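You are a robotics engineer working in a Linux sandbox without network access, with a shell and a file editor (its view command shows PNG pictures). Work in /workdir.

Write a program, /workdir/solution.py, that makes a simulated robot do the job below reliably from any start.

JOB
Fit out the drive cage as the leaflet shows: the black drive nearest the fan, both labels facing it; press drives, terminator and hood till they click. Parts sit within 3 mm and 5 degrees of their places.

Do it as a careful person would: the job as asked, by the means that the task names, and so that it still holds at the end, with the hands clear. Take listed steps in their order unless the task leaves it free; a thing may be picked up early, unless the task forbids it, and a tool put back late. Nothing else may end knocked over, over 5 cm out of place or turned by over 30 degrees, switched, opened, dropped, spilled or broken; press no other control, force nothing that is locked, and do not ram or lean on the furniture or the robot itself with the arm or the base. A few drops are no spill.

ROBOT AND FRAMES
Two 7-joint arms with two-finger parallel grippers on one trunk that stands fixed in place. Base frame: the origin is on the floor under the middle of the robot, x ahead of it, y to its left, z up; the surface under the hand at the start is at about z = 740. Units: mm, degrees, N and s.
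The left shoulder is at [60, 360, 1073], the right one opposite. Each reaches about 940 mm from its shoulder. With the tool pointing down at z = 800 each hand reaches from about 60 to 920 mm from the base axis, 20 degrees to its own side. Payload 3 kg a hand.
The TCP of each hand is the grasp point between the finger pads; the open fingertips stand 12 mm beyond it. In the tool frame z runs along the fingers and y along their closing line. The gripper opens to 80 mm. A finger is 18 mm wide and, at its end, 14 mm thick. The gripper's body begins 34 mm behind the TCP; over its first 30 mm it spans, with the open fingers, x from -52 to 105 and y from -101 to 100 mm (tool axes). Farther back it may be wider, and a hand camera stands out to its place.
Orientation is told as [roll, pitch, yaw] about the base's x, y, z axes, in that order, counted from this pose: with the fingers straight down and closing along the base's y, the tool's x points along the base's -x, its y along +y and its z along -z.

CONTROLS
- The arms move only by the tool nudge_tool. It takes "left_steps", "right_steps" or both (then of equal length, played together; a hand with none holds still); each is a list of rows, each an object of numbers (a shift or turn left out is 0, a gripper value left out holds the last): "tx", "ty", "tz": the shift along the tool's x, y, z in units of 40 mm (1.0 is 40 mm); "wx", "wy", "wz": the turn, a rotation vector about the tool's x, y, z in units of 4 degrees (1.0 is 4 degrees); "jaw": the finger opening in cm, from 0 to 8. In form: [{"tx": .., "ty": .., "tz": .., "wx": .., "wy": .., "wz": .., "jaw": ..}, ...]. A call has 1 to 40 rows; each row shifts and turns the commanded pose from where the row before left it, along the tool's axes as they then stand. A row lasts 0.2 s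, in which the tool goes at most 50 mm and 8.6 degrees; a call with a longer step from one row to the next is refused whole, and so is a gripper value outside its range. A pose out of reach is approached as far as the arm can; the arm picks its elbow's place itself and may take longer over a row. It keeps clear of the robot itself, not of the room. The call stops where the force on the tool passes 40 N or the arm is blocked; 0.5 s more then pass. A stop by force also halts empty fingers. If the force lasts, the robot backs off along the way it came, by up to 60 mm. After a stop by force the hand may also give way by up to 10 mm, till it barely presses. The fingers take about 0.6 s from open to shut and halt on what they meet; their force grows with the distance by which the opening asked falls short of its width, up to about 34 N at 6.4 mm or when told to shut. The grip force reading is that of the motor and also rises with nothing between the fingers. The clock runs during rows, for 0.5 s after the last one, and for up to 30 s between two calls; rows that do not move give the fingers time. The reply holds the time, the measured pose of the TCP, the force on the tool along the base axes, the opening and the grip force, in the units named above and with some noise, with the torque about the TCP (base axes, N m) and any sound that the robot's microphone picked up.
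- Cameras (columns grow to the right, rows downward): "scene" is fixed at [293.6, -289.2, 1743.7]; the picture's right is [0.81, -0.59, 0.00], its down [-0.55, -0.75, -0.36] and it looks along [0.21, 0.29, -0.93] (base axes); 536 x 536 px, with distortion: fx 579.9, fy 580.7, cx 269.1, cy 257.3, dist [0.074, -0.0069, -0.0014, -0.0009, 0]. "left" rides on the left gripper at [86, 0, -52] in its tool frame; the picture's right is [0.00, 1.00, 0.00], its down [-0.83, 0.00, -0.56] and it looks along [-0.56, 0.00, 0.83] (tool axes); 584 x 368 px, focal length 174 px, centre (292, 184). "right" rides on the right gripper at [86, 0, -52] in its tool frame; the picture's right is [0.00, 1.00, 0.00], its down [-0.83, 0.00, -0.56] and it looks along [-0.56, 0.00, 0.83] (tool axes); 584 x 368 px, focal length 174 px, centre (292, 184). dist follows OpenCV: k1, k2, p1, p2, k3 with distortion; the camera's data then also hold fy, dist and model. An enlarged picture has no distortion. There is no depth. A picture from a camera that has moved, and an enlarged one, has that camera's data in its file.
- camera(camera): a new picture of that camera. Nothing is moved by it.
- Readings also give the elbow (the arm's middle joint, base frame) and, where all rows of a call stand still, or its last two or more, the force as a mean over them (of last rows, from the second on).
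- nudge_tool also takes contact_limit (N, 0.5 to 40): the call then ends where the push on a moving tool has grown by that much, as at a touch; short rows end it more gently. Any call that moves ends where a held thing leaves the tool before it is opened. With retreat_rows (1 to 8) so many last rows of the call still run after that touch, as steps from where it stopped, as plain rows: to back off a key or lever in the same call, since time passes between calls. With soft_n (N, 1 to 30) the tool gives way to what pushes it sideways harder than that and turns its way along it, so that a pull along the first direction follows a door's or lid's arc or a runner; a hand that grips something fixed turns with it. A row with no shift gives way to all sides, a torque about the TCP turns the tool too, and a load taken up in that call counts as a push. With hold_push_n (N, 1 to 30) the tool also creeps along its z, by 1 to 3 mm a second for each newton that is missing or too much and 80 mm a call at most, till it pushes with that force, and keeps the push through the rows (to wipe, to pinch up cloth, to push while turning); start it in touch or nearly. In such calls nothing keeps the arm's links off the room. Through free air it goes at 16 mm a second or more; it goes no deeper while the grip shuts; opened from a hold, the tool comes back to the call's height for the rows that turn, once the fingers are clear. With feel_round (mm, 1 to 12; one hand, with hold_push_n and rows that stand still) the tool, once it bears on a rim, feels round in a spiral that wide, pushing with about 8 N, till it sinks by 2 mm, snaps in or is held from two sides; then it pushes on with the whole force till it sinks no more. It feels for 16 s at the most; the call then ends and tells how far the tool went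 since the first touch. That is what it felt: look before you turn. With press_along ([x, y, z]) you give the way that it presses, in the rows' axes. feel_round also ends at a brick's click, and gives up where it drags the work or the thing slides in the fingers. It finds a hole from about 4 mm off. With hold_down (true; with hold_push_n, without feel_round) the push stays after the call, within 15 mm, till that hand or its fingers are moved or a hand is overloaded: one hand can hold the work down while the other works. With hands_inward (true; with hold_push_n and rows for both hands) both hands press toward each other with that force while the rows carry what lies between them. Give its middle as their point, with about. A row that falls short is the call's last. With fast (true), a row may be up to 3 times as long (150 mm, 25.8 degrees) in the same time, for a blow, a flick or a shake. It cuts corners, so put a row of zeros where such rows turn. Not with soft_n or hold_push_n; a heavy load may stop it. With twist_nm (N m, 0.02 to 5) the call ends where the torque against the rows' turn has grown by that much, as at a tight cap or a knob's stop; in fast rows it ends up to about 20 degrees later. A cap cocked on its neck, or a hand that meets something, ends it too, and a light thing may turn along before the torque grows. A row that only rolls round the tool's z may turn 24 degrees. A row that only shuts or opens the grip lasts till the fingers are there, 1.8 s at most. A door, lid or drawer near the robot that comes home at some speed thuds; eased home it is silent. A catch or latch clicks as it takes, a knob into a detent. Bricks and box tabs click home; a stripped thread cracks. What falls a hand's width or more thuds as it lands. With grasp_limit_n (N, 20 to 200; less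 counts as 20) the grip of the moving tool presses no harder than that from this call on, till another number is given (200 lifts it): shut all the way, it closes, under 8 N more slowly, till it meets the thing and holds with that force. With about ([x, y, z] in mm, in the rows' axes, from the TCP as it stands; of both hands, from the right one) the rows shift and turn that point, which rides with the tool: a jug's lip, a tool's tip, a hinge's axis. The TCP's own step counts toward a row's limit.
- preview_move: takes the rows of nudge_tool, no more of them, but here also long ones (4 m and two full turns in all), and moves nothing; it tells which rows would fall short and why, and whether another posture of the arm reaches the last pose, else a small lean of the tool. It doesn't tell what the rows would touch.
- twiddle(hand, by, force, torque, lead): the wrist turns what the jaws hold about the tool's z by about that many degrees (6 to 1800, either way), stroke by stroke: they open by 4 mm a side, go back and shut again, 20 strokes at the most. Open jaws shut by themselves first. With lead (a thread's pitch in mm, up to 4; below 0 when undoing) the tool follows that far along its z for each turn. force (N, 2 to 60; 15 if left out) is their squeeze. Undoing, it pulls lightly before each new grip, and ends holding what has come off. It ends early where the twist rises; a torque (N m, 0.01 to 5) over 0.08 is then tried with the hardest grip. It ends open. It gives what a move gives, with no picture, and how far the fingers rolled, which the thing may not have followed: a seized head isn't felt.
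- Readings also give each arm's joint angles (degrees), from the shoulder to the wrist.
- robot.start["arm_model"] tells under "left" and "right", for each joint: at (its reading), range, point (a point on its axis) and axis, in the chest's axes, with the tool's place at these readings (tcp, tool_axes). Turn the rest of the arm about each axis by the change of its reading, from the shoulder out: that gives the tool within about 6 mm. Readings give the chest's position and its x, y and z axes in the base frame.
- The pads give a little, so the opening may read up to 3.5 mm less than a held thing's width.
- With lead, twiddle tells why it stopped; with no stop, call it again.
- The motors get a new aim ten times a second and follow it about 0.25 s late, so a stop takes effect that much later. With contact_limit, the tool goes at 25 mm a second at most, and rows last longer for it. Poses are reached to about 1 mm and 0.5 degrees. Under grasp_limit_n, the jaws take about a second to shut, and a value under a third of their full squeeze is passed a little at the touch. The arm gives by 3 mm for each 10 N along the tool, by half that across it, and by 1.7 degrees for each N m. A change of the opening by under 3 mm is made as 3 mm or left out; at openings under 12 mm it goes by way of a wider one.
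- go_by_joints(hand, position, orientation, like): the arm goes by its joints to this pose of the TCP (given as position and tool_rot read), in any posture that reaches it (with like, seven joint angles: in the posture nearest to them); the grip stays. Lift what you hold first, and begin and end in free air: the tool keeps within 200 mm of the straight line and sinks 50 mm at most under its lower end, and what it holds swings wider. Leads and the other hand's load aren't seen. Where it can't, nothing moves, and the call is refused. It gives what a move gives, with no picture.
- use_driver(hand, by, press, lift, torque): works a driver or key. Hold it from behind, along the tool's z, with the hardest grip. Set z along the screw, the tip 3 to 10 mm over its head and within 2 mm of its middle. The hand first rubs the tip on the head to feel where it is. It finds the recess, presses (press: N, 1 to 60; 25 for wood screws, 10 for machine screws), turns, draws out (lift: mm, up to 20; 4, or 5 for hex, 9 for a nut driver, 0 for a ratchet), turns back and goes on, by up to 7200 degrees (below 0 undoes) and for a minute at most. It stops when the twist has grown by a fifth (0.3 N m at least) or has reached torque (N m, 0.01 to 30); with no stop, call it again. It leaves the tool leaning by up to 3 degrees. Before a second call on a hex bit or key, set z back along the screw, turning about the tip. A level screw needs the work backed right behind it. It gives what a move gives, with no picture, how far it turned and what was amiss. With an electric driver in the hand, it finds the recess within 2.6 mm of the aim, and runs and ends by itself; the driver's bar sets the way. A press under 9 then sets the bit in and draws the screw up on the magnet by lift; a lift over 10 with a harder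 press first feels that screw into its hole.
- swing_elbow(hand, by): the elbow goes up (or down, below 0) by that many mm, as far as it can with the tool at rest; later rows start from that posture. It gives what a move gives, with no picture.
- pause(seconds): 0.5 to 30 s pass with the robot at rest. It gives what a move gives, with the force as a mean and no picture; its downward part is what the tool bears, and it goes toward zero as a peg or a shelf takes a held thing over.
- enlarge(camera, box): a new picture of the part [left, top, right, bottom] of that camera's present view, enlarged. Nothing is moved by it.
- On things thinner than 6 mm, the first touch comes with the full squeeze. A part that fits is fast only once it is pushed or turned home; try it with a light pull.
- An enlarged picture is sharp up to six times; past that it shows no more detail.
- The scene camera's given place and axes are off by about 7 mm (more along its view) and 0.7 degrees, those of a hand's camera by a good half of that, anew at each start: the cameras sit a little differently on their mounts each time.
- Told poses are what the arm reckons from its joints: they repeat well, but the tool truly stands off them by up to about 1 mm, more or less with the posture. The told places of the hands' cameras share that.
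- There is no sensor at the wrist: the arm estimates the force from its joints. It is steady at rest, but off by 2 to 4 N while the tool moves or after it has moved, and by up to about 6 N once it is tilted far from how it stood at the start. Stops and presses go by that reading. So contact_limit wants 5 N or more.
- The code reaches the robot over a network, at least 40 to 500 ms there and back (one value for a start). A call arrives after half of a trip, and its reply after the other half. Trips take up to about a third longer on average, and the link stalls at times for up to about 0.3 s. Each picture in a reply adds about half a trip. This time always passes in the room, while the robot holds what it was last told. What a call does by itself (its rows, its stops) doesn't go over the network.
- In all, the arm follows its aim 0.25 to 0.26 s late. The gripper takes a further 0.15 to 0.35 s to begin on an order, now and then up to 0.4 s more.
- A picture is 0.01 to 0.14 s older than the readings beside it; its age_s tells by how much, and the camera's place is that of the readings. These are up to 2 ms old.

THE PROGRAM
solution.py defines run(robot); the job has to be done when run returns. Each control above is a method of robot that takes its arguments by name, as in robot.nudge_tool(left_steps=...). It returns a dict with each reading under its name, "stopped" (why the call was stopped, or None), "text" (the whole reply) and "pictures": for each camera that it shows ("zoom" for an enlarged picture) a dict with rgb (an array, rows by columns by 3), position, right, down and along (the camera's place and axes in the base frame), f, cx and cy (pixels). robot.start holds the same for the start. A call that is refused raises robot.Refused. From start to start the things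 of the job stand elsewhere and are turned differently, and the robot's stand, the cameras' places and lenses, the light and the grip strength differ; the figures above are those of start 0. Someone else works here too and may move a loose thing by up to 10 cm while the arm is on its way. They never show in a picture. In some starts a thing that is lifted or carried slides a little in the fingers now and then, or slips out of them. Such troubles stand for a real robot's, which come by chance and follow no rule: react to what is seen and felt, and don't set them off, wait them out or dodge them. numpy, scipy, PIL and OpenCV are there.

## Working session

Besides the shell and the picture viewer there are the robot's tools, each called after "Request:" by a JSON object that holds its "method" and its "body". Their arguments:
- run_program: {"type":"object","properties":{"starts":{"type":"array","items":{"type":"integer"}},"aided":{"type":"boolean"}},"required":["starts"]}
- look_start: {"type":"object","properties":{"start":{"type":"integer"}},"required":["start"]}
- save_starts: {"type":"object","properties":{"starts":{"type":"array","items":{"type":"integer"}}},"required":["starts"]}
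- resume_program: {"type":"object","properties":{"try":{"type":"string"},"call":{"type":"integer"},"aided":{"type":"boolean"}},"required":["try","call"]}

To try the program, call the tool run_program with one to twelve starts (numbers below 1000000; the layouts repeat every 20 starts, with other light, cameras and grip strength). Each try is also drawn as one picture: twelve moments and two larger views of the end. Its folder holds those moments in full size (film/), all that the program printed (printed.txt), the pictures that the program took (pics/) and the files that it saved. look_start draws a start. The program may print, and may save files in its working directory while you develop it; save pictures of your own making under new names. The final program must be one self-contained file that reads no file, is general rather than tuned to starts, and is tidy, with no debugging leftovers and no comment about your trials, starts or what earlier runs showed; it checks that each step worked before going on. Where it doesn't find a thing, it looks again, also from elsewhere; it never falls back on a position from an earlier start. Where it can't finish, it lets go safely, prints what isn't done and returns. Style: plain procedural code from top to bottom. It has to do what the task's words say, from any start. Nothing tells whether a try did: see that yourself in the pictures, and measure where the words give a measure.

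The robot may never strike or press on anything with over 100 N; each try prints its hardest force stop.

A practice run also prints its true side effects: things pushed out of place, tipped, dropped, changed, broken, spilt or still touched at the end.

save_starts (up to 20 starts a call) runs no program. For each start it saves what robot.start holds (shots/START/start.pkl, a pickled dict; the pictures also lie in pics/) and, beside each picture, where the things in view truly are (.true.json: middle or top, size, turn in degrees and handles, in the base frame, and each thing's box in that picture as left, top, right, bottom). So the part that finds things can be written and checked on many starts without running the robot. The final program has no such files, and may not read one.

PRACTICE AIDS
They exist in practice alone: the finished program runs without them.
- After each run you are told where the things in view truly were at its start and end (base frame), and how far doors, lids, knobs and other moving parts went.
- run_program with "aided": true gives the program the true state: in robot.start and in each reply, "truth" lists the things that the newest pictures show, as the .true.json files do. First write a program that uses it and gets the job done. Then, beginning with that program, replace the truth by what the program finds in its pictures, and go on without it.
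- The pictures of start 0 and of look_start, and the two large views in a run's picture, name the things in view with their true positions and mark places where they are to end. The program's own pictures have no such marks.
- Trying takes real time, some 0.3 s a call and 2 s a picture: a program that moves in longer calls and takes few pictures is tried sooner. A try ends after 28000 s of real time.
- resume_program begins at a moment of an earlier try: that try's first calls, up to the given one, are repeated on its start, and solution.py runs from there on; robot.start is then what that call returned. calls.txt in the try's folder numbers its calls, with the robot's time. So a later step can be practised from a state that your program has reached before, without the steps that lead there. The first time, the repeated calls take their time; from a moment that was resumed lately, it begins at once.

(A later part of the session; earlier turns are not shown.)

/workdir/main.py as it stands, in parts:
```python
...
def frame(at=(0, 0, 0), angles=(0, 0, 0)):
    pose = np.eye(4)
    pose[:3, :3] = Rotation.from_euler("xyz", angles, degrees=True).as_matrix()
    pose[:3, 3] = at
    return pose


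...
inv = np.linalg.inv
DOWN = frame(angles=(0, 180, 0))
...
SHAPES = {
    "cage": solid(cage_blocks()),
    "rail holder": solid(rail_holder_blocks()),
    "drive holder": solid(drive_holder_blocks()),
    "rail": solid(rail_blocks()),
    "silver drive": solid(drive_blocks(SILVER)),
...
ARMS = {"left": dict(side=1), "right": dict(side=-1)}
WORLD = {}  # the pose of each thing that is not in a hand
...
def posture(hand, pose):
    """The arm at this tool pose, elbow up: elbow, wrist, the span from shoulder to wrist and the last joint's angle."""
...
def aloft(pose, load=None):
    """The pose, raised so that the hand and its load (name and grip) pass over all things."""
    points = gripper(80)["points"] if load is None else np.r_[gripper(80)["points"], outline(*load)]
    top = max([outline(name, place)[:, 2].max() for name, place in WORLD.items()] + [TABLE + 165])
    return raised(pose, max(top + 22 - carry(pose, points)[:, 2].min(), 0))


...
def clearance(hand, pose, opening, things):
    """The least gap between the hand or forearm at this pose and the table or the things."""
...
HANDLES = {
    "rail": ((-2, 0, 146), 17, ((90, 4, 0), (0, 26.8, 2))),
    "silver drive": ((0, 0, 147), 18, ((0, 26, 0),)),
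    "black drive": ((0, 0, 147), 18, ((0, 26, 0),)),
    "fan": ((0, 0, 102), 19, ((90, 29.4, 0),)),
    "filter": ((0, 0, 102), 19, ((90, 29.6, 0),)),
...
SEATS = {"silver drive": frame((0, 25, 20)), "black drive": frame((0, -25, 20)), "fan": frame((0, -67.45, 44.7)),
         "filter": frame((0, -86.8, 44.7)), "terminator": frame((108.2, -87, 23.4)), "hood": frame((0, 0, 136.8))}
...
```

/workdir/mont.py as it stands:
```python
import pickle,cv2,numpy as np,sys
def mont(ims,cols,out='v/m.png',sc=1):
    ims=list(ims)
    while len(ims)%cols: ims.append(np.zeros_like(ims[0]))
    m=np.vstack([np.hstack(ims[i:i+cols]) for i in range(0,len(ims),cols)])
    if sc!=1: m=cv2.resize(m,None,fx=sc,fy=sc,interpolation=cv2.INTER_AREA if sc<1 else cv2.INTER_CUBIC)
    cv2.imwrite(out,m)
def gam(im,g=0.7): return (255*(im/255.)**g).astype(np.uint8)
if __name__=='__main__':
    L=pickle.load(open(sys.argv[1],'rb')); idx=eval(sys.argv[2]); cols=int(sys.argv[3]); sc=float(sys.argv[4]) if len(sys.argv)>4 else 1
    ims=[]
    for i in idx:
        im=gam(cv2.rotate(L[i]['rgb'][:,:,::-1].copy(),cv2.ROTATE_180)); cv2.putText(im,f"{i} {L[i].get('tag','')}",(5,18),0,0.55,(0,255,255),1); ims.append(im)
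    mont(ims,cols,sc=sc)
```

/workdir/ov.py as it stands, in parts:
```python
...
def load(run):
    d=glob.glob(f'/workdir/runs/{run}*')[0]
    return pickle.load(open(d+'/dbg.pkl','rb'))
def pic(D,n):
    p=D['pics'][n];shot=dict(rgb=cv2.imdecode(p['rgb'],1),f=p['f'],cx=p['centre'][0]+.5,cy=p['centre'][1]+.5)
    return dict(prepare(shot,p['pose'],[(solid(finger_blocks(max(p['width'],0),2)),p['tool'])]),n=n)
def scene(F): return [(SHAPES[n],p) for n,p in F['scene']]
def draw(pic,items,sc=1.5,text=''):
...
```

Request:
{"method": "run_program", "body": {"starts": [0,5,12,7,15,19], "aided": true}}

```text
start 0: the program ran to its end; ended at 895 s after 388 calls; force stops 0; side effects: none; picture: runs/015_start0/film.png
truly, at the start (base frame, mm): drive cage middle [627.0, -92.0, 812.0], turned 69.0 degrees; guide rail middle [594.0, 268.0, 823.0], turned 91.0 degrees; guide rail middle [595.0, 216.0, 823.0], turned 91.0 degrees; guide rail middle [596.0, 164.0, 823.0], turned -89.0 degrees; guide rail middle [597.0, 112.0, 823.0], turned -89.0 degrees; fan cassette middle [507.0, 240.0, 801.0], turned -89.0 degrees; dust filter middle [509.0, 136.0, 801.0], turned -89.0 degrees; silver disk drive middle [657.0, -335.0, 828.0], turned -93.0 degrees; black disk drive middle [598.0, -331.0, 828.0], turned -93.0 degrees; terminator middle [528.0, -429.0, 771.0], turned -93.0 degrees; cage hood middle [508.0, -326.0, 777.0], turned -93.0 degrees; rail holder middle [558.0, 189.0, 762.0], turned -89.0 degrees; drive holder middle [572.0, -360.0, 765.0], turned -93.0 degrees; drive cage leaflet middle [898.0, 25.0, 873.0], turned -92.0 degrees
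truly, at the end (base frame, mm): drive cage middle [627.0, -92.0, 812.0], turned 69.0 degrees; guide rail middle [547.0, -143.0, 833.0], turned -111.0 degrees; guide rail middle [631.0, -65.0, 833.0], turned 69.0 degrees; guide rail middle [583.0, -47.0, 833.0], turned 69.0 degrees; guide rail middle [593.0, -161.0, 833.0], turned -111.0 degrees; fan cassette middle [652.0, -128.0, 836.0], turned 69.0 degrees; dust filter middle [670.0, -135.0, 836.0], turned 69.0 degrees; silver disk drive middle [565.0, -95.0, 830.0], turned 69.0 degrees; black disk drive middle [612.0, -113.0, 830.0], turned 69.0 degrees; terminator middle [709.0, -35.0, 775.0], turned 69.0 degrees; cage hood middle [588.0, -104.0, 904.0], turned -111.0 degrees
The cage is fitted out.
real s 782 pics 89 clicks 4

start 5: the program ran to its end; ended at 614 s after 302 calls; force stops 0; side effects: none; picture: runs/015_start5/film.png
truly, at the start (base frame, mm): drive cage middle [759.0, -144.0, 812.0], turned -12.0 degrees; guide rail middle [753.0, 218.0, 823.0], turned 88.0 degrees; guide rail middle [751.0, 166.0, 823.0], turned 88.0 degrees; guide rail middle [749.0, 114.0, 823.0], turned -92.0 degrees; guide rail middle [747.0, 62.0, 823.0], turned -92.0 degrees; fan cassette middle [664.0, 196.0, 801.0], turned -92.0 degrees; dust filter middle [660.0, 92.0, 801.0], turned -92.0 degrees; silver disk drive middle [806.0, -376.0, 828.0], turned -86.0 degrees; black disk drive middle [747.0, -380.0, 828.0], turned -86.0 degrees; terminator middle [690.0, -487.0, 771.0], turned -86.0 degrees; cage hood middle [629.0, -379.0, 777.0], turned 105.0 degrees; rail holder middle [712.0, 142.0, 762.0], turned -92.0 degrees; drive holder middle [725.0, -412.0, 765.0], turned -86.0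 degrees
truly, at the end (base frame, mm): drive cage middle [760.0, -144.0, 812.0], turned -12.0 degrees; guide rail middle [697.0, -72.0, 833.0], turned 168.0 degrees; guide rail middle [686.0, -122.0, 833.0], turned 168.0 degrees; guide rail middle [798.0, -94.0, 833.0], turned -12.0 degrees; guide rail middle [787.0, -143.0, 833.0], turned -12.0 degrees; fan cassette middle [728.0, -174.0, 836.0], turned -12.0 degrees; dust filter middle [724.0, -193.0, 836.0], turned -12.0 degrees; silver disk drive middle [747.0, -83.0, 830.0], turned -12.0 degrees; black disk drive middle [737.0, -132.0, 830.0], turned -12.0 degrees; terminator middle [830.0, -216.0, 775.0], turned -13.0 degrees; cage hood middle [629.0, -379.0, 777.0], turned 105.0 degrees
no arm can bring the hood to its place; trying again
no arm can bring the hood to its place; trying again
no arm can bring the hood to its place; trying again
Giving up: no arm can bring the hood to its place.
Not done: hood.
real s 550 pics 80 clicks 3

start 12: the program ran to its end; ended at 734 s after 399 calls; force stops 0; side effects: none; picture: runs/015_start12/film.png
truly, at the start (base frame, mm): drive cage middle [712.0, -90.0, 812.0], turned 119.0 degrees; guide rail middle [718.0, 266.0, 823.0], turned 88.0 degrees; guide rail middle [716.0, 214.0, 823.0], turned 88.0 degrees; guide rail middle [714.0, 162.0, 823.0], turned -92.0 degrees; guide rail middle [712.0, 110.0, 823.0], turned -92.0 degrees; fan cassette middle [629.0, 243.0, 801.0], turned -92.0 degrees; dust filter middle [625.0, 139.0, 801.0], turned -92.0 degrees; silver disk drive middle [743.0, -316.0, 828.0], turned -87.0 degrees; black disk drive middle [683.0, -318.0, 828.0], turned -87.0 degrees; terminator middle [624.0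, -423.0, 771.0], turned -87.0 degrees; cage hood middle [559.0, -319.0, 777.0], turned 161.0 degrees; drive holder middle [660.0, -350.0, 765.0], turned -87.0 degrees
truly, at the end (base frame, mm): drive cage middle [712.0, -92.0, 812.0], turned 118.0 degrees; guide rail middle [649.0, -95.0, 833.0], turned 119.0 degrees; guide rail middle [693.0, -72.0, 833.0], turned 118.0 degrees; guide rail middle [698.0, -186.0, 833.0], turned -62.0 degrees; guide rail middle [742.0, -162.0, 833.0], turned -62.0 degrees; fan cassette middle [754.0, -97.0, 836.0], turned 118.0 degrees; dust filter middle [772.0, -88.0, 836.0], turned 118.0 degrees; silver disk drive middle [673.0, -141.0, 830.0], turned 118.0 degrees; black disk drive middle [717.0, -117.0, 830.0], turned 118.0 degrees; terminator middle [721.0, 7.0, 775.0], turned 118.0 degrees; cage hood middle [695.0, -129.0, 904.0], turned -62.0 degrees
the hood slipped out of the fingers; trying again
The cage is fitted out.
real s 664 pics 96 clicks 4

start 7: the program ran to its end; ended at 362 s after 221 calls; force stops 0; side effects: none; picture: runs/015_start7/film.png
truly, at the start (base frame, mm): drive cage middle [580.0, -42.0, 812.0], turned -99.0 degrees; guide rail middle [608.0, 318.0, 823.0], turned 90.0 degrees; guide rail middle [608.0, 266.0, 823.0], turned 90.0 degrees; guide rail middle [608.0, 214.0, 823.0], turned -90.0 degrees; guide rail middle [608.0, 162.0, 823.0], turned -90.0 degrees; fan cassette middle [481.0, 262.0, 801.0], turned 102.0 degrees; dust filter middle [520.0, 188.0, 801.0], turned -90.0 degrees; silver disk drive middle [663.0, -272.0, 828.0], turned -85.0 degrees; black disk drive middle [604.0, -277.0, 828.0], turned -85.0 degrees; terminator middle [549.0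, -384.0, 771.0], turned -85.0 degrees; cage hood middle [458.0, -262.0, 775.0], turned 175.0 degrees; drive holder middle [582.0, -309.0, 765.0], turned -85.0 degrees; rail holder middle [570.0, 240.0, 762.0], turned -90.0 degrees; drive cage leaflet middle [920.0, -82.0, 873.0], turned -93.0 degrees
truly, at the end (base frame, mm): drive cage middle [580.0, -42.0, 812.0], turned -99.0 degrees; guide rail middle [599.0, 32.0, 833.0], turned 81.0 degrees; guide rail middle [648.0, 25.0, 833.0], turned 81.0 degrees; guide rail middle [583.0, -69.0, 833.0], turned -99.0 degrees; guide rail middle [639.0, -21.0, 810.0], turned -99.0 degrees; fan cassette middle [481.0, 262.0, 801.0], turned 102.0 degrees; dust filter middle [520.0, 188.0, 801.0], turned -90.0 degrees; silver disk drive middle [663.0, -272.0, 828.0], turned -85.0 degrees; black disk drive middle [604.0, -277.0, 828.0], turned -85.0 degrees; terminator middle [549.0, -384.0, 771.0], turned -85.0 degrees; cage hood middle [458.0, -262.0, 775.0], turned 175.0 degrees
the rail 4 slipped out of the fingers; trying again
the rail 4 could not be lined up; trying again
the rail 4 was not found; trying again
Giving up: the rail 4 was not found.
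Not done: rail 4, silver drive, black drive, fan, filter, terminator, hood.
real s 339 pics 79 clicks 0

start 15: the program ran to its end; ended at 673 s after 373 calls; force stops 0; side effects: none; picture: runs/015_start15/film.png
truly, at the start (base frame, mm): drive cage middle [590.0, 28.0, 812.0], turned -19.0 degrees; guide rail middle [617.0, 359.0, 823.0], turned 70.0 degrees; guide rail middle [599.0, 311.0, 823.0], turned 70.0 degrees; guide rail middle [581.0, 262.0, 823.0], turned -110.0 degrees; guide rail middle [563.0, 213.0, 823.0], turned -110.0 degrees; fan cassette middle [563.0, 369.0, 801.0], turned 78.0 degrees; dust filter middle [490.0, 268.0, 801.0], turned -110.0 degrees; silver disk drive middle [660.0, -206.0, 828.0], turned -83.0 degrees; black disk drive middle [600.0, -213.0, 828.0], turned -83.0 degrees; terminator middle [548.0, -321.0, 771.0], turned -83.0 degrees; cage hood middle [511.0, -223.0, 777.0], turned -83.0 degrees; drive holder middle [580.0, -245.0, 765.0], turned -83.0 degrees; rail holder middle [555.0, 299.0, 762.0], turned -110.0 degrees
truly, at the end (base frame, mm): drive cage middle [590.0, 28.0, 812.0], turned -19.0 degrees; guide rail middle [617.0, 26.0, 833.0], turned -19.0 degrees; guide rail middle [633.0, 73.0, 833.0], turned -19.0 degrees; guide rail middle [520.0, 60.0, 833.0], turned 160.0 degrees; guide rail middle [536.0, 107.0, 833.0], turned 161.0 degrees; fan cassette middle [554.0, 4.0, 836.0], turned 161.0 degrees; dust filter middle [548.0, -15.0, 836.0], turned -19.0 degrees; silver disk drive middle [585.0, 90.0, 830.0], turned -19.0 degrees; black disk drive middle [568.0, 43.0, 830.0], turned -19.0 degrees; terminator middle [650.0, -51.0, 775.0], turned -19.0 degrees; cage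 hood middle [577.0, 67.0, 904.0], turned -19.0 degrees
the silver drive could not be lined up; trying again
The cage is fitted out.
real s 599 pics 95 clicks 4

start 19: the program ran to its end; ended at 1082 s after 482 calls; force stops 0; side effects: none; picture: runs/015_start19/film.png
truly, at the start (base frame, mm): drive cage middle [698.0, -92.0, 812.0], turned 104.0 degrees; guide rail middle [693.0, 268.0, 823.0], turned 77.0 degrees; guide rail middle [682.0, 217.0, 823.0], turned 77.0 degrees; guide rail middle [670.0, 166.0, 823.0], turned -103.0 degrees; guide rail middle [659.0, 115.0, 823.0], turned -103.0 degrees; fan cassette middle [602.0, 262.0, 801.0], turned -103.0 degrees; dust filter middle [579.0, 160.0, 801.0], turned -103.0 degrees; silver disk drive middle [741.0, -322.0, 828.0], turned -94.0 degrees; black disk drive middle [681.0, -318.0, 828.0], turned -94.0 degrees; terminator middle [610.0, -415.0, 771.0], turned -94.0 degrees; cage hood middle [552.0, -322.0, 777.0], turned -173.0 degrees; drive holder middle [655.0, -346.0, 765.0], turned -94.0 degrees; rail holder middle [639.0, 200.0, 762.0], turned -103.0 degrees
truly, at the end (base frame, mm): drive cage middle [698.0, -92.0, 812.0], turned 104.0 degrees; guide rail middle [686.0, -68.0, 833.0], turned 104.0 degrees; guide rail middle [636.0, -80.0, 833.0], turned 104.0 degrees; guide rail middle [661.0, -180.0, 833.0], turned -76.0 degrees; guide rail middle [710.0, -167.0, 833.0], turned -76.0 degrees; fan cassette middle [739.0, -108.0, 836.0], turned 104.0 degrees; dust filter middle [757.0, -103.0, 836.0], turned 104.0 degrees; silver disk drive middle [649.0, -129.0, 830.0], turned 104.0 degrees; black disk drive middle [698.0, -117.0, 830.0], turned 104.0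 degrees; terminator middle [598.0, -487.0, 748.0], turned -96.0 degrees; cage hood middle [551.0, -323.0, 777.0], turned -173.0 degrees
the terminator does not go home; trying again
the terminator was not found; trying again
the terminator was not found; trying again
Giving up: the terminator was not found.
Not done: terminator, hood.
real s 951 pics 123 clicks 2
```

```bash
cd /workdir; python3 lg.py 015 0.5 | cut -c1-520
```

```text
## 015_start0 [388   895] end real 782 clicks 4
 <discover cage@2> cal[0.21,0.07,0.21,0.36,0.12,0.16] <discover drive holder@18> <discover cage@23> cal[0.21,0.14,0.3,0.11,0.32,0.16] <discover rail holder@39>
[44] rail 1: L sink 0.1 ok
[66] rail 2: L sink -0.2 ok
[88] rail 3: L sink -0.5 ok
[109] rail 4: R sink -0.3 ok
[131] silver drive: R sink 1.3 p22 p26 *snap z0. ok
[159] black drive: R sink 0.9 p22 p26 *snap z-0.38 #102:seat:black drive=0.44 #103:seat:black drive=0.44 ok
[196] fan: R sink -0.2 ok
[223] filter: R sink 0.3 ok
[248] terminator: R sink -0.8 L sink 5.0 p22 p26 p30 p30 z3.49 sink 4.5 p22 p26 p30 p30 z3.19 sink 5.4 p22 p26 p30 p30 z3.19 sink 5.2 p22 p26 p30 p30 *snap z-0.53 ok
[356] hood: R sink 0.2 p22 *snap z-1.14 ok
## 015_start12 [399   734] end real 664 clicks 4
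 <discover cage@2> cal[0.13,0.12,0.21,0.07,0.06,0.11] <discover drive holder@18> #11:take:hood=0.16 <seek hood@23> <discover cage@26> cal[0.35,0.18,0.33,0.17,0.18,0.22] <discover rail holder@42>
[47] rail 1: L sink -0.2 ok
[72] rail 2: L sink -0.5 ok
[95] rail 3: R sink 87.4 sink 75.1 sink 3.0 ok
[146] rail 4: R sink -0.6 ok
[171] silver drive: R sink 0.7 p22 p26 *snap z-0.87 ok
[199] black drive: R #111:meas:black drive=0.25 #114:meas:black drive=0.26 sink 0.8 p22 p26 *snap z-1.45 ok
[227] fan: L sink 0.5 R sink 0.1 ok
[279] filter: R sink -0.0 ok
[304] terminator: R sink 5.2 p22 p26 p30 p30 z3.05 sink 4.7 p22 p26 p30 p30 *snap z-0.65 ok
[351] hood: R !!367[stopped in row 6 (right hand): the held thing left the tool; the commanded pose is now the measured one {'hear] *thud !367[ the hood slipped out of the fingers] <seek hood@367>
[370] hood: R #187:meas:hood=0.47 #190:meas:hood=0.41 sink 0.7 p22 *snap z-0.56 ok
## 015_start15 [373   673] end real 599 clicks 4
 <discover cage@2> cal[0.15,0.13,0.2,0.16,0.14,0.14] <discover drive holder@18> <seek terminator@23> <discover cage@26> cal[0.14,0.15,0.38,0.27,0.25,0.22] <discover rail holder@42> #25:take:fan=0.17 <seek fan@47>
[50] rail 1: L sink 0.1 ok
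[74] rail 2: L sink -0.2 ok
[96] rail 3: L sink -0.5 ok
[120] rail 4: L sink 0.5 ok
[143] silver drive: R !169[ the silver drive could not be lined up] <put_back right@169> sink 32.6 sink 32.7 sink 1.0
[204] silver drive: R sink 1.7 p22 *snap z0.38 ok
[233] black drive: R sink 1.8 p22 p26 *snap z0.05 ok
[262] fan: L sink -0.6 ok
[286] filter: R sink 0.2 ok
[312] terminator: R sink 5.1 p22 p26 p30 *snap z-0.95 ok
[344] hood: L sink 0.3 p22 *snap z-1.17 ok
## 015_start19 [482  1081] end real 951 clicks 2
 <discover cage@2> cal[0.23,0.24,0.44,0.09,0.43,0.27] <discover drive holder@18> #10:take:terminator=0.47 <seek terminator@23> #12:take:hood=0.20 <seek hood@26> <discover cage@29> cal[0.08,0.15,0.23,0.07,0.35,0.23] <discover rail holder@45>
[50] rail 1: L sink -0.5 ok
[74] rail 2: L sink -0.5 ok
[98] rail 3: R sink 0.1 ok
[121] rail 4: R #72:base:cage=0.47 sink -0.4 ok
[146] silver drive: R #79:meas:silver drive=0.33 #82:meas:silver drive=0.28 sink 1.1 p22 p26 *snap z-0.67 ok
[176] black drive: R sink 0.9 p22 p26 p30 *snap z-0.51 #98:seat:black drive=0.46 #99:seat:black drive=0.46 ok
[207] fan: L sink 0.3 R sink -0.4 ok
[256] filter: R #133:meas:filter=0.47 sink 3.0 #136:base:cage=0.00 <discover cage@284> ok
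[290] terminator: R sink 4.6 p22 p26 p30 p30 z2.96 sink 4.8 p22 p26 p30 p30 z3.36 sink 5.2 p22 p26 p30 p30 z3.65 sink 6.4 p22 p26 p30 p30 z4.4 sink 4.9 p22 p26 p30 p30 z3.12 sink 5.1 p22 p26 p30 p30 z4.3 !391[ the terminator does not go home] <put_back right@391> sink 8.0 sink 8.1 sink 8.0 sink 8.2 sink 7.9 sink 8.1
[440] terminator: #203:base:drive holder=0.49 #204:part:terminator=0.15 #205:part:terminator=0.24 <seek terminator@444> #206:seek:terminator=0.37 #207:seek:terminator=0.23 #208:seek:terminator=0.34 !455[ the terminator was not found]
[455] terminator: #209:base:drive holder=0.48 #210:part:terminator=0.15 #211:part:terminator=0.31 <seek terminator@458> #212:seek:terminator=0.34 !467[ the terminator was not found]
[467] terminator: #214:part:terminator=0.16 #215:part:terminator=0.26 <seek terminator@470> #216:seek:terminator=0.44 #217:seek:terminator=0.37 #218:seek:terminator=0.36 !481[ the terminator was not found]
## 015_start5 [302   614] end real 550 clicks 3
 <discover cage@2> cal[0.37,0.25,0.17,0.34,0.15,0.15] <discover drive holder@18> #10:take:terminator=0.46 <seek terminator@23> #12:take:hood=0.12 <seek hood@26> <discover cage@29> cal[0.13,0.27,0.42,0.22,0.25,0.15] <discover rail holder@45>
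[50] rail 1: L sink 0.2 ok
[75] rail 2: L sink 0.0 ok
[99] rail 3: R sink -0.2 ok
[124] rail 4: R sink -0.2 ok
[150] silver drive: R sink 1.0 p22 p26 *snap z-0.3 ok
[181] black drive: R sink 1.3 p22 p26 *snap z-0.18 ok
[210] fan: R sink 5.1 sink 0.3 ok
[240] filter: R sink -0.0 ok
[266] terminator: #141:part:terminator=0.19 R sink 5.0 p22 p26 p30 *snap z-1.05 ok
[301] hood: !301[ no arm can bring the hood to its place]
[301] hood: !301[ no arm can bring the hood to its place]
[301] hood: !301[ no arm can bring the hood to its place]
[301] hood: !301[ no arm can bring the hood to its place]
## 015_start7 [221   362] end real 339 clicks 0
 <discover cage@2> cal[0.17,0.15,0.19,0.14,0.16,0.01] <discover drive holder@18> #11:take:hood=0.15 <seek hood@23> <discover cage@26> cal[0.3,0.23,0.36,0.15,0.65,0.55] <discover rail holder@42> #25:take:fan=0.18 <seek fan@47>
[50] rail 1: L sink 0.2 ok
[74] rail 2: L sink -0.0 ok
[97] rail 3: L sink 0.4 ok
[122] rail 4: L !!134[stopped in row 15 (left hand): the held thing left the tool; the commanded pose is now the measured one {'hear] *thud !134[ the rail 4 slipped out of the fingers] <seek rail 4@134> #67:seek:rail=0.35
[140] rail 4: #74:part:rail=0.49 R !169[ the rail 4 could not be lined up] <put_back right@169> sink 83.6
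[196] rail 4: #118:part:rail=0.10 #119:part:rail=0.11 <seek rail 4@199> #120:seek:rail=0.00 !208[ the rail 4 was not found]
[208] rail 4: #122:part:rail=0.10 #123:part:rail=0.12 <seek rail 4@211> #124:seek:rail=0.39 !220[ the rail 4 was not found]
```

```bash
cd /workdir && f(){ awk -v a=$2 -v b=$3 '{n=substr($0,2,3)+0} n>=a && n<=b' runs/$1/log.txt | cut -c1-175 | sed 's/array//g; s/  */ /g'; }; echo 15; f 015_start15 143 169 | grep -v base_st; echo 12; f 015_start12 95 146 | grep -v base_st; echo 12b;  f 015_start12 207 220 | grep -v base_st; echo 19; f 015_start19 305 322 | grep -v base_st
```

```text
15
[143 240] fit#74 seated rail pic46 f=628 share=0.68 d= [-0.31 0.68 0.01 0.05 -0.13 0.37]
[143 240] fit#75 seated rail pic46 f=628 share=0.69 d= [-0.47 1.97 0.86 0.73 0.01 0.21]
[143 240] seated -> True
[143 240] install =========== silver drive
[147 249] fit#77 part_stands silver drive pic48 f=370 share=0.88 d= [ 0.83 0.09 0.05 0. 0.03 -0.14]
[147 249] fit#78 part_stands silver drive pic48 f=370 share=0.92 d= [ 1.08 0.12 0.51 0.02 0. -0.14]
[155 263] pick -> ('right', 'w', 25.9, 'F', [0.1, -1.4, -4.0], ([ 0.32, -0. , 141.35, 0. , -0.07, 180. ]), 'sag', 1, [19, 20, -5, 111, 2, 49, -84])
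[157 267] fit#79 measure silver drive pic49 f=250 share=0.89 d= [ 0.46 1.24 -0.01 0.08 -0.19 0.14]
[157 267] fit#80 measure silver drive pic49 f=250 share=0.89 d= [ 0.46 1.24 -0.02 0.08 -0.2 0.14]
[160 270] fit#82 measure silver drive pic50 f=251 share=0.87 d= [ 0.53 0.9 -0.47 0.18 -0.2 0.17]
[160 270] fit#83 measure silver drive pic50 f=251 share=0.87 d= [ 0.55 0.9 -0.49 0.18 -0.2 0.17]
[162 272] fit#85 measure silver drive pic51 f=251 share=0.88 d= [ 0.53 0.99 -0.44 0.17 -0.2 0.18]
[162 272] fit#86 measure silver drive pic51 f=251 share=0.88 d= [ 0.55 0.98 -0.46 0.17 -0.21 0.19]
[164 273] fit#88 measure silver drive pic52 f=251 share=0.88 d= [ 0.52 0.98 -0.52 0.18 -0.2 0.2 ]
[164 273] fit#89 measure silver drive pic52 f=251 share=0.89 d= [ 0.54 0.98 -0.54 0.18 -0.2 0.2 ]
[166 274] fit#91 measure silver drive pic53 f=251 share=0.88 d= [ 0.53 0.97 -0.51 0.19 -0.21 0.2 ]
[166 274] fit#92 measure silver drive pic53 f=251 share=0.89 d= [ 0.55 0.98 -0.53 0.19 -0.21 0.21]
[168 275] fit#94 measure silver drive pic54 f=251 share=0.89 d= [ 0.54 0.97 -0.55 0.19 -0.21 0.2 ]
[168 275] fit#95 measure silver drive pic54 f=251 share=0.89 d= [ 0.56 0.97 -0.57 0.19 -0.21 0.2 ]
[169 276] TROUBLE in align the silver drive could not be lined up
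[169 276] TROUBLE in insert the silver drive could not be lined up
[169 276] TROUBLE in install the silver drive could not be lined up
[169 276] put_back right
12
[ 95 157] fit#49 seated rail pic34 f=376 share=0.73 d= [-0.37 -0.09 -0.18 -0.04 -0.11 -0.45]
[ 95 157] fit#50 seated rail pic34 f=376 share=0.72 d= [-0.44 -1.15 -0.19 -0.97 -0.06 -0.5 ]
[ 95 157] seated -> True
[ 95 157] install =========== rail 3
[ 99 167] fit#52 part_stands rail pic36 f=374 share=0.82 d= [-0.21 0.14 -0. -0. 0.01 -0.23]
[ 99 167] fit#53 part_stands rail pic36 f=374 share=0.80 d= [-0.22 0.02 0. -0.11 0.02 -0.25]
[105 180] pick -> ('right', 'w', 3.0, 'F', [1.0, 3.8, -2.0], ([ -2. , -0.77, 143.8 , 0. , -29.9 , -90. ]), 'sag', 8, [29, 56, 22, 62, -50, 50, 69])
[107 184] fit#54 measure rail pic37 f=229 share=0.59 d= [-0.26 0.38 0.46 0.88 -0.24 -1.37]
[107 184] fit#55 measure rail pic37 f=229 share=0.71 d= [-1.98 0.12 8.9 0.86 2.72 -1.25]
[110 189] fit#57 measure rail pic38 f=229 share=0.63 d= [ 1.19 0.86 0.62 1.09 1.05 -1.75]
[110 189] fit#58 measure rail pic38 f=229 share=0.69 d= [-1.25 0.55 7.09 1.18 2.36 -1.46]
[112 190] fit#60 measure rail pic39 f=229 share=0.62 d= [ 1.21 0.76 0.68 1.19 0.97 -1.63]
[112 190] fit#61 measure rail pic39 f=229 share=0.68 d= [-1.11 0.59 6.98 1.18 2.21 -1.6 ]
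[115 193] fit#63 measure rail pic40 f=229 share=0.56 d= [ 0.88 0.35 0.84 1.12 -0. -1.89]
[115 193] fit#64 measure rail pic40 f=229 share=0.69 d= [-1.8 0.01 8.11 1.1 2.68 -1.61]
[117 194] fit#66 measure rail pic41 f=229 share=0.56 d= [ 0.36 0.58 0.59 1.08 0.14 -1.71]
[117 194] fit#67 measure rail pic41 f=229 share=0.68 d= [-2.24 0.32 8.2 1.08 2.91 -1.52]
[119 196] align -> (([ 0.07, -0.33, 130.96, 0.32, -0.11, -0.06]), 'sag', 8, [-36, 16, 52, 122, -6, 17, -12])
[120 200] nudge right 40 7 F [1.1, 4.9, -1.4] w 3.0 z 1008.6 TOUCH 
[121 201] nudge right 34 8 F [2.4, 5.8, 0.5] w 3.0 z 1004.5 TOUCH 
[122 203] nudge right 32 11 F [2.0, 5.6, -3.0] w 3.0 z 997.1 TOUCH 
[122 203] sink -> 87.4
[124 208] fit#69 measure rail pic42 f=229 share=0.55 d= [ 1.05 0.8 0.58 0.98 0.45 -1.49]
[124 208] fit#70 measure rail pic42 f=229 share=0.69 d= [-1.11 0.58 7.47 1. 3.15 -1.35]
[126 209] fit#72 measure rail pic43 f=229 share=0.58 d= [ 0.77 0.68 0.68 0.93 -0.13 -1.45]
[126 209] fit#73 measure rail pic43 f=229 share=0.69 d= [-1.35 0.48 7.92 0.98 3.45 -1.33]
[130 213] align -> (([ 0.59, -0.07, 130.62, 0.28, 0.2 , -0.27]), 'sag', 6, [-35, 16, 50, 122, -6, 16, -11])
[131 217] nudge right 39 7 F [0.6, 2.1, -1.5] w 3.0 z 995.0 TOUCH 
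[132 218] nudge right 30 8 F [0.7, 1.7, -1.1] w 3.0 z 994.6 TOUCH 
[133 221] nudge right 30 11 F [4.6, 7.1, -3.4] w 3.0 z 984.9 TOUCH 
[133 221] sink -> 75.1
[135 226] fit#75 measure rail pic44 f=229 share=0.60 d= [ 0.22 0.45 0.34 0.93 0.19 -1.46]
[135 226] fit#76 measure rail pic44 f=229 share=0.69 d= [ 0.19 0.22 7.19 0.99 3.88 -1.29]
[139 229] align -> (([ -0.03, -1.01, 130.07, -0.19, -0.33, 0.03]), 'sag', 7, [-35, 16, 51, 123, -5, 14, -13])
[140 234] nudge right 39 7 F [1.6, 2.8, -0.1] w 3.0 z 988.5 TOUCH 
[141 237] nudge right 29 8 F [1.7, 3.2, -0.5] w 3.0 z 961.8 TOUCH 
[142 242] nudge right 23 11 F [0.2, 5.1, -1.2] w 3.0 z 912.9 TOUCH 
[142 242] sink -> 3.0
[142 242] insert -> [-0.51 -3.82 2.99 -0.68 -0.15 0.22]
[146 247] fit#79 seated rail pic45 f=352 share=0.68 d= [0.07 0.11 0.08 0.02 0.08 0.21]
[146 247] fit#80 seated rail pic45 f=352 share=0.66 d= [-0.19 0.6 0.36 0.14 0.3 0.29]
[146 247] seated -> True
[146 247] install =========== rail 4
12b
[207 363] pick -> ('right', 'w', 25.5, 'F', [0.8, 2.5, -7.5], ([ -0.17, 0. , 140.82, 0. , -0.2 , 180. ]), 'sag', 3, [-16, 23, 21, 109, -10, 50, -82])
[209 369] fit#111 measure black drive pic59 f=262 share=0.25 d= [ 0.31 0.47 0.42 -0.41 1.28 -0.13]
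[209 369] fit#112 measure black drive pic59 f=262 share=0.79 d= [ 0.87 0.51 15.29 -0.18 -0.02 -0.03]
[212 372] fit#114 measure black drive pic60 f=262 share=0.26 d= [-0.09 0.34 -0.09 -0.47 1.35 0.14]
[212 372] fit#115 measure black drive pic60 f=262 share=0.79 d= [ 0.65 0.69 15.02 -0.25 -0.05 -0.07]
[216 376] align -> (([ -0.08, -0.17, 152.73, -0.25, 0.03, -0.01]), 'sag', 0, [14, 28, 8, 80, -4, 72, 84])
[217 384] nudge right 40 7 F [1.6, 1.6, -2.1] w 25.5 z 916.7 TOUCH 
[217 384] sink -> 0.8
[218 388] nudge right 12 push22 F [-1.7, -0.5, 17.2] w 25.5 z 916.0 
[219 390] nudge right 12 push26 F [-3.6, -1.9, 21.7] w 25.5 z 914.5 {'heard': 'snap'}
19
[308 732] fit#149 measure terminator pic81 f=435 share=0.69 d= [ 0. -1.88 -1.19 0.42 0.35 0.23]
[308 732] fit#150 measure terminator pic81 f=435 share=0.70 d= [ 0.05 -1.88 -1.22 0.41 0.4 0.19]
[310 734] fit#152 measure terminator pic82 f=430 share=0.73 d= [-0.29 -1.54 -1.47 0.49 0.23 0.17]
[310 734] fit#153 measure terminator pic82 f=430 share=0.72 d= [-0.23 -1.55 -1.51 0.48 0.25 0.15]
[312 737] align -> (([-0.27, -0.11, 13.47, 0.21, 0.16, 0.29]), 'sag', 1, [33, 60, -8, 66, 8, 54, 100])
[313 740] nudge right 11 7 F [-1.0, -0.3, -0.7] w 47.5 z 787.3 TOUCH 
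[313 740] sink -> 4.6
[314 743] nudge right 12 push22 F [-11.2, -5.5, 21.0] w 47.5 z 786.8 
[315 746] nudge right 12 push26 F [-14.1, -7.1, 26.3] w 47.5 z 786.4 
[316 750] nudge right 12 push30 F [-16.6, -8.3, 29.8] w 47.5 z 786.1 
[317 753] nudge right 12 push30 F [-20.1, -9.4, 29.6] w 47.5 z 785.6 
[320 758] press -> (([ 1.03, -0.01, 2.96, -0.09, 0.15, 0.09]), [-5.7, -0.6, 3.2])
[322 760] fit#155 measure terminator pic83 f=427 share=0.68 d= [ 0.1 -1.63 -1.14 0.22 0.59 0.22]
[322 760] fit#156 measure terminator pic83 f=427 share=0.68 d= [ 0.29 -1.69 -1.22 0.19 0.9 -0.09]
```

```bash
cd /workdir && f(){ awk -v a=$2 -v b=$3 '{n=substr($0,2,3)+0} n>=a && n<=b' runs/$1/log.txt | cut -c1-175 | sed 's/array//g; s/  */ /g'; }; f 015_start7 130 146; sed -n 131,136p runs/015_start7/calls.txt; f 015_start12 362 370; python3 - <<'E'
from ov import *
ims=[]
D=load('015_start7')
n=D['fits'][67]['pics'][0]
for i in (67,68):
    F=D['fits'][i];P=pic(D,F['pics'][0]);ims.append(draw(P,[(SHAPES[F['name']],F['pose'],scene(F))],1.5,str(i)))
    print([t for t in D['pics'][F['pics'][0]]['truth'] if 'rail' in t['name']])
ims.append(draw(pic(D,n-1),[],1.5))
D=load('015_start12');F=[f for f in D['fits'] if f['who']=='seek'][-1]
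ims.append(draw(pic(D,F['pics'][0]-1),[],1.5))
mont(ims,2)
E
```

```text
[133 217] pick -> ('left', 'w', 3.6, 'F', [0.9, -0.1, -1.6], ([ -2. , 0.1 , 140.99, 0. , 0.29, -90. ]), 'sag', 0, [9, 16, 11, 119, -4, 46, 23])
[134 221] nudge left 15 F [0.4, -2.1, -0.5] w 0.0 z 1068.7 !!stopped in row 15 (left hand): the held thing left the tool; the commanded pose is now the measured one {'hea
[134 221] TROUBLE in insert the rail 4 slipped out of the fingers
[134 221] TROUBLE in install the rail 4 slipped out of the fingers
[134 221] seek rail 4
[136 222] best_match -> ('rail', 13, ([ 597.76, -239.29, 747.65, -2.5 , 5.62, -81.09]), 0.54)
[137 222] fit#67 seek rail pic45 f=868 share=0.35 d= [ 3.66 1.57 0.05 1.5 -1.43 -2.03]
[139 227] best_match -> ('rail', 13, ([587.71, -79.17, 752.82, -2.45, 1.71, 82.68]), 0.9)
[140 227] fit#68 seek rail pic47 f=868 share=0.80 d= [ 0.66 0.21 4.47 0.18 0.83 -0.04]
[140 227] seek -> [587.05 -79.34 757.29 -2.27 2.53 82.61]
[140 227] install =========== rail 4
[143 239] fit#69 base_stands cage pic48 f=222 share=0.56 d= [ 1.25 0.34 -0.14 0.07 0. -0.06]
[144 239] fit#70 part_stands rail pic49 f=543 share=0.58 d= [ 2.79 0.1 -0. -0. 0.01 -1.84]
[144 239] fit#71 part_stands rail pic49 f=543 share=0.88 d= [ 6.39 1.81 -0.14 0.16 -2.78 -1.42]
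[146 241] fit#72 base_stands cage pic50 f=233 share=0.57 d= [-0.12 -0.3 0.15 0.03 0. 0. ]
131 211.3 s nudge_tool
132 212.3 s nudge_tool
133 216.9 s nudge_tool
134 220.6 s nudge_tool
135 222.4 s nudge_tool
136 222.5 s enlarge
[366 675] pick -> ('right', 'w', 12.9, 'F', [0.1, 2.3, -1.9], ([ 0.08, 0. , 49.82, 0. , 0.39, 0. ]), 'sag', 3, [30, 17, -24, 137, 14, 28, 14])
[367 677] nudge right 27 F [2.6, 1.8, -1.9] w 0.0 z 968.9 !!stopped in row 6 (right hand): the held thing left the tool; the commanded pose is now the measured one {'hear
[367 677] TROUBLE in insert the hood slipped out of the fingers
[367 677] TROUBLE in install the hood slipped out of the fingers
[367 677] seek hood
[369 678] best_match -> ('hood', 13, ([ 560.29, -317.09, 748.68, -0.04, 0.12, -19.18]), 0.84)
[370 678] fit#181 seek hood pic90 f=661 share=0.83 d= [-0.33 -0.29 1.07 0.03 0.41 0.13]
[370 678] seek -> [ 559.71 -317.17 749.75 -0.01 0.53 -19.04]
[370 678] install =========== hood
[{'name': 'guide rail', 'centre': [599.0, 32.0, 833.0], 'size': [8.0, 33.0, 146.0], 'yaw': 81.0, 'tilt': 0, 'foot_top_z': [760.0, 906.0]}, {'name': 'guide rail', 'centre': [648.0, 25.0, 833.0], 'size': [8.0, 33.0, 146.0], 'yaw': 81.0, 'tilt': 0, 'foot_top_z': [760.0, 906.0]}, {'name': 'guide rail', 'centre': [583.0, -70.0, 833.0], 'size': [8.0, 33.0, 146.0], 'yaw': -99.0, 'tilt': 0, 'foot_top_z': [760.0, 906.0]}, {'name': 'guide rail', 'centre': [639.0, -21.0, 810.0], 'size': [8.0, 33.0, 146.0], 'yaw': -99.0, 'tilt': 41, 'foot_top_z': [751.0, 868.0]}, {'name': 'rail holder', 'centre': [570.0, 240.0, 762.0], 'size': [210.0, 180.0, 44.0], 'yaw': -90.0, 'tilt': 0, 'foot_top_z': [740.0, 784.0]}]
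[{'name': 'guide rail', 'centre': [599.0, 32.0, 833.0], 'size': [8.0, 33.0, 146.0], 'yaw': 81.0, 'tilt': 0, 'foot_top_z': [760.0, 906.0]}, {'name': 'guide rail', 'centre': [648.0, 25.0, 833.0], 'size': [8.0, 33.0, 146.0], 'yaw': 81.0, 'tilt': 0, 'foot_top_z': [760.0, 906.0]}, {'name': 'guide rail', 'centre': [583.0, -70.0, 833.0], 'size': [8.0, 33.0, 146.0], 'yaw': -99.0, 'tilt': 0, 'foot_top_z': [760.0, 906.0]}, {'name': 'guide rail', 'centre': [639.0, -21.0, 810.0], 'size': [8.0, 33.0, 146.0], 'yaw': -99.0, 'tilt': 41, 'foot_top_z': [751.0, 868.0]}, {'name': 'rail holder', 'centre': [570.0, 240.0, 762.0], 'size': [210.0, 180.0, 44.0], 'yaw': -90.0, 'tilt': 0, 'foot_top_z': [740.0, 784.0]}]
```

View /workdir/v/m.png

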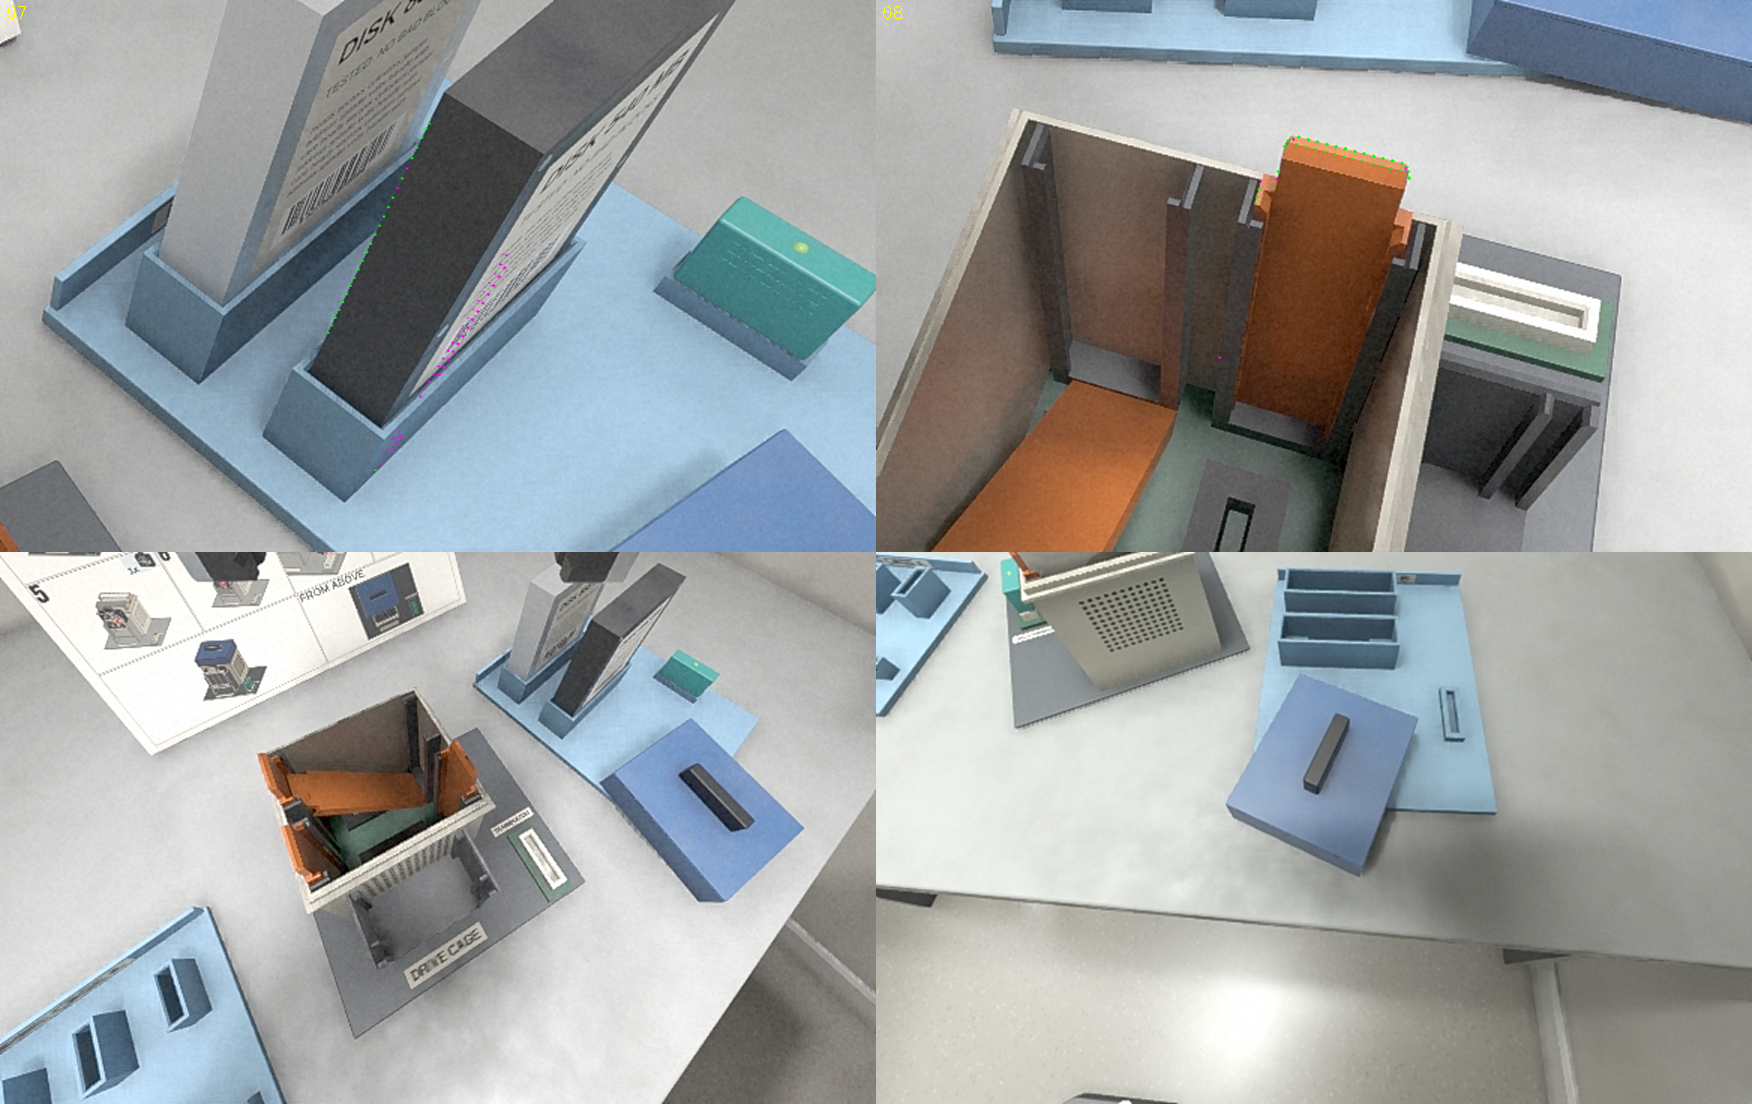

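```bash
cd /workdir && python3 - <<'E'
from ov import *
import main
np.set_printoptions(precision=2,suppress=True,linewidth=200)
S=pickle.load(open('runs/015_start5/state_301.pkl','rb'))
for k in ('WORLD','BASE'): getattr(main,k).update(S[k])
for h in ARMS: ARMS[h].update(S['ARMS'][h])
print(WORLD['hood'])
name='hood';top,depth,ways=HANDLES[name];others={o:p for o,p in WORLD.items() if o!=name}
for sy in (0,180):
  goal=WORLD['cage']@SEATS['hood']@frame(angles=(0,0,sy))
  for (yaw,width,pen),flip,pitch in itertools.product(ways,(0,180),(0,-10,-20,-30)):
    lean=np.radians(abs(pitch));at=np.add(top,(0,0,12*np.cos(lean)+9*np.sin(lean)-depth));grip=inv(frame(at,(0,pitch,yaw+flip))@DOWN)
    ps=[WORLD[name]@inv(grip),goal@inv(grip)]
    sp=[np.round(posture('right',q)[2:]) for p in ps for q in (p,aloft(p,(name,grip)))]
    if max(s[0] for s in sp)<725: print(sy,yaw,flip,pitch,np.ravel(sp),[round(clearance('right',p,round(width+12),others),1) for p in ps])
ims=[]
for run,ids in (('015_start19',(203,)),('010_start17',(133,160,181))):
    D=load(run)
    for i in ids:
        F=D['fits'][i];ims.append(draw(pic(D,F['pics'][0]),[(SHAPES[F['name']],F['pose'],scene(F))],1.6,str(i)))
mont(ims,2)
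E
```

```text
[[   0.25    0.97   -0.03  822.05]
 [  -0.95    0.23   -0.21 -366.21]
 [  -0.2     0.08    0.98  741.16]
 [   0.      0.      0.      1.  ]]
0 0 0 0 [675.  63. 680.  68. 641.  32. 648.  32.] [np.float64(0.6), np.float64(7.3)]
0 0 0 -10 [663.  72. 670.  73. 610.  38. 617.  37.] [np.float64(0.6), np.float64(6.7)]
0 0 0 -20 [656.  83. 661.  80. 585.  47. 589.  45.] [np.float64(0.7), np.float64(6.2)]
0 0 0 -30 [653.  96. 654.  88. 567.  63. 568.  58.] [np.float64(0.8), np.float64(5.7)]
0 0 180 0 [ 675. -117.  680. -112.  641. -148.  648. -148.] [np.float64(0.8), np.float64(7.3)]
0 0 180 -10 [ 688. -123.  692. -116.  673. -151.  681. -150.] [np.float64(0.6), np.float64(6.7)]
0 0 180 -20 [ 703. -126.  705. -118.  707. -152.  714. -151.] [np.float64(0.4), np.float64(6.1)]
0 90 0 0 [675. -27. 680. -22. 641. -58. 648. -58.] [np.float64(-3.5), np.float64(7.3)]
0 90 0 -10 [646. -34. 646. -26. 622. -66. 628. -65.] [np.float64(-2.9), np.float64(6.3)]
0 90 0 -20 [626. -47. 615. -33. 607. -76. 612. -73.] [np.float64(-3.7), np.float64(7.4)]
0 90 0 -30 [623. -73. 592. -44. 597. -88. 600. -84.] [np.float64(-7.0), np.float64(9.5)]
0 90 180 0 [ 675. -207.  680. -202.  641.  122.  648.  122.] [np.float64(-3.5), np.float64(7.3)]
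0 90 180 -10 [ 707. -202.  717. -199.  662.  128.  669.  127.] [np.float64(-2.1), np.float64(6.6)]
180 0 0 0 [ 675.   63.  680.   68.  641. -148.  648. -148.] [np.float64(0.6), np.float64(7.3)]
180 0 0 -10 [ 663.   72.  670.   73.  673. -151.  681. -150.] [np.float64(0.6), np.float64(6.7)]
180 0 0 -20 [ 656.   83.  661.   80.  707. -152.  714. -151.] [np.float64(0.7), np.float64(6.1)]
180 0 180 0 [ 675. -117.  680. -112.  641.   32.  648.   32.] [np.float64(0.8), np.float64(7.3)]
180 0 180 -10 [ 688. -123.  692. -116.  610.   38.  617.   37.] [np.float64(0.6), np.float64(6.7)]
180 0 180 -20 [ 703. -126.  705. -118.  585.   47.  589.   45.] [np.float64(0.4), np.float64(6.2)]
180 0 180 -30 [ 719. -126.  717. -117.  567.   63.  568.   58.] [np.float64(-8.8), np.float64(5.7)]
180 90 0 0 [675. -27. 680. -22. 641. 122. 648. 122.] [np.float64(-3.5), np.float64(7.3)]
180 90 0 -10 [646. -34. 646. -26. 662. 128. 669. 127.] [np.float64(-2.9), np.float64(6.6)]
180 90 0 -20 [626. -47. 615. -33. 684. 131. 691. 129.] [np.float64(-3.7), np.float64(7.9)]
180 90 0 -30 [623. -73. 592. -44. 706. 131. 712. 129.] [np.float64(-7.0), np.float64(9.7)]
180 90 180 0 [ 675. -207.  680. -202.  641.  -58.  648.  -58.] [np.float64(-3.5), np.float64(7.3)]
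180 90 180 -10 [ 707. -202.  717. -199.  622.  -66.  628.  -65.] [np.float64(-2.1), np.float64(6.3)]
```

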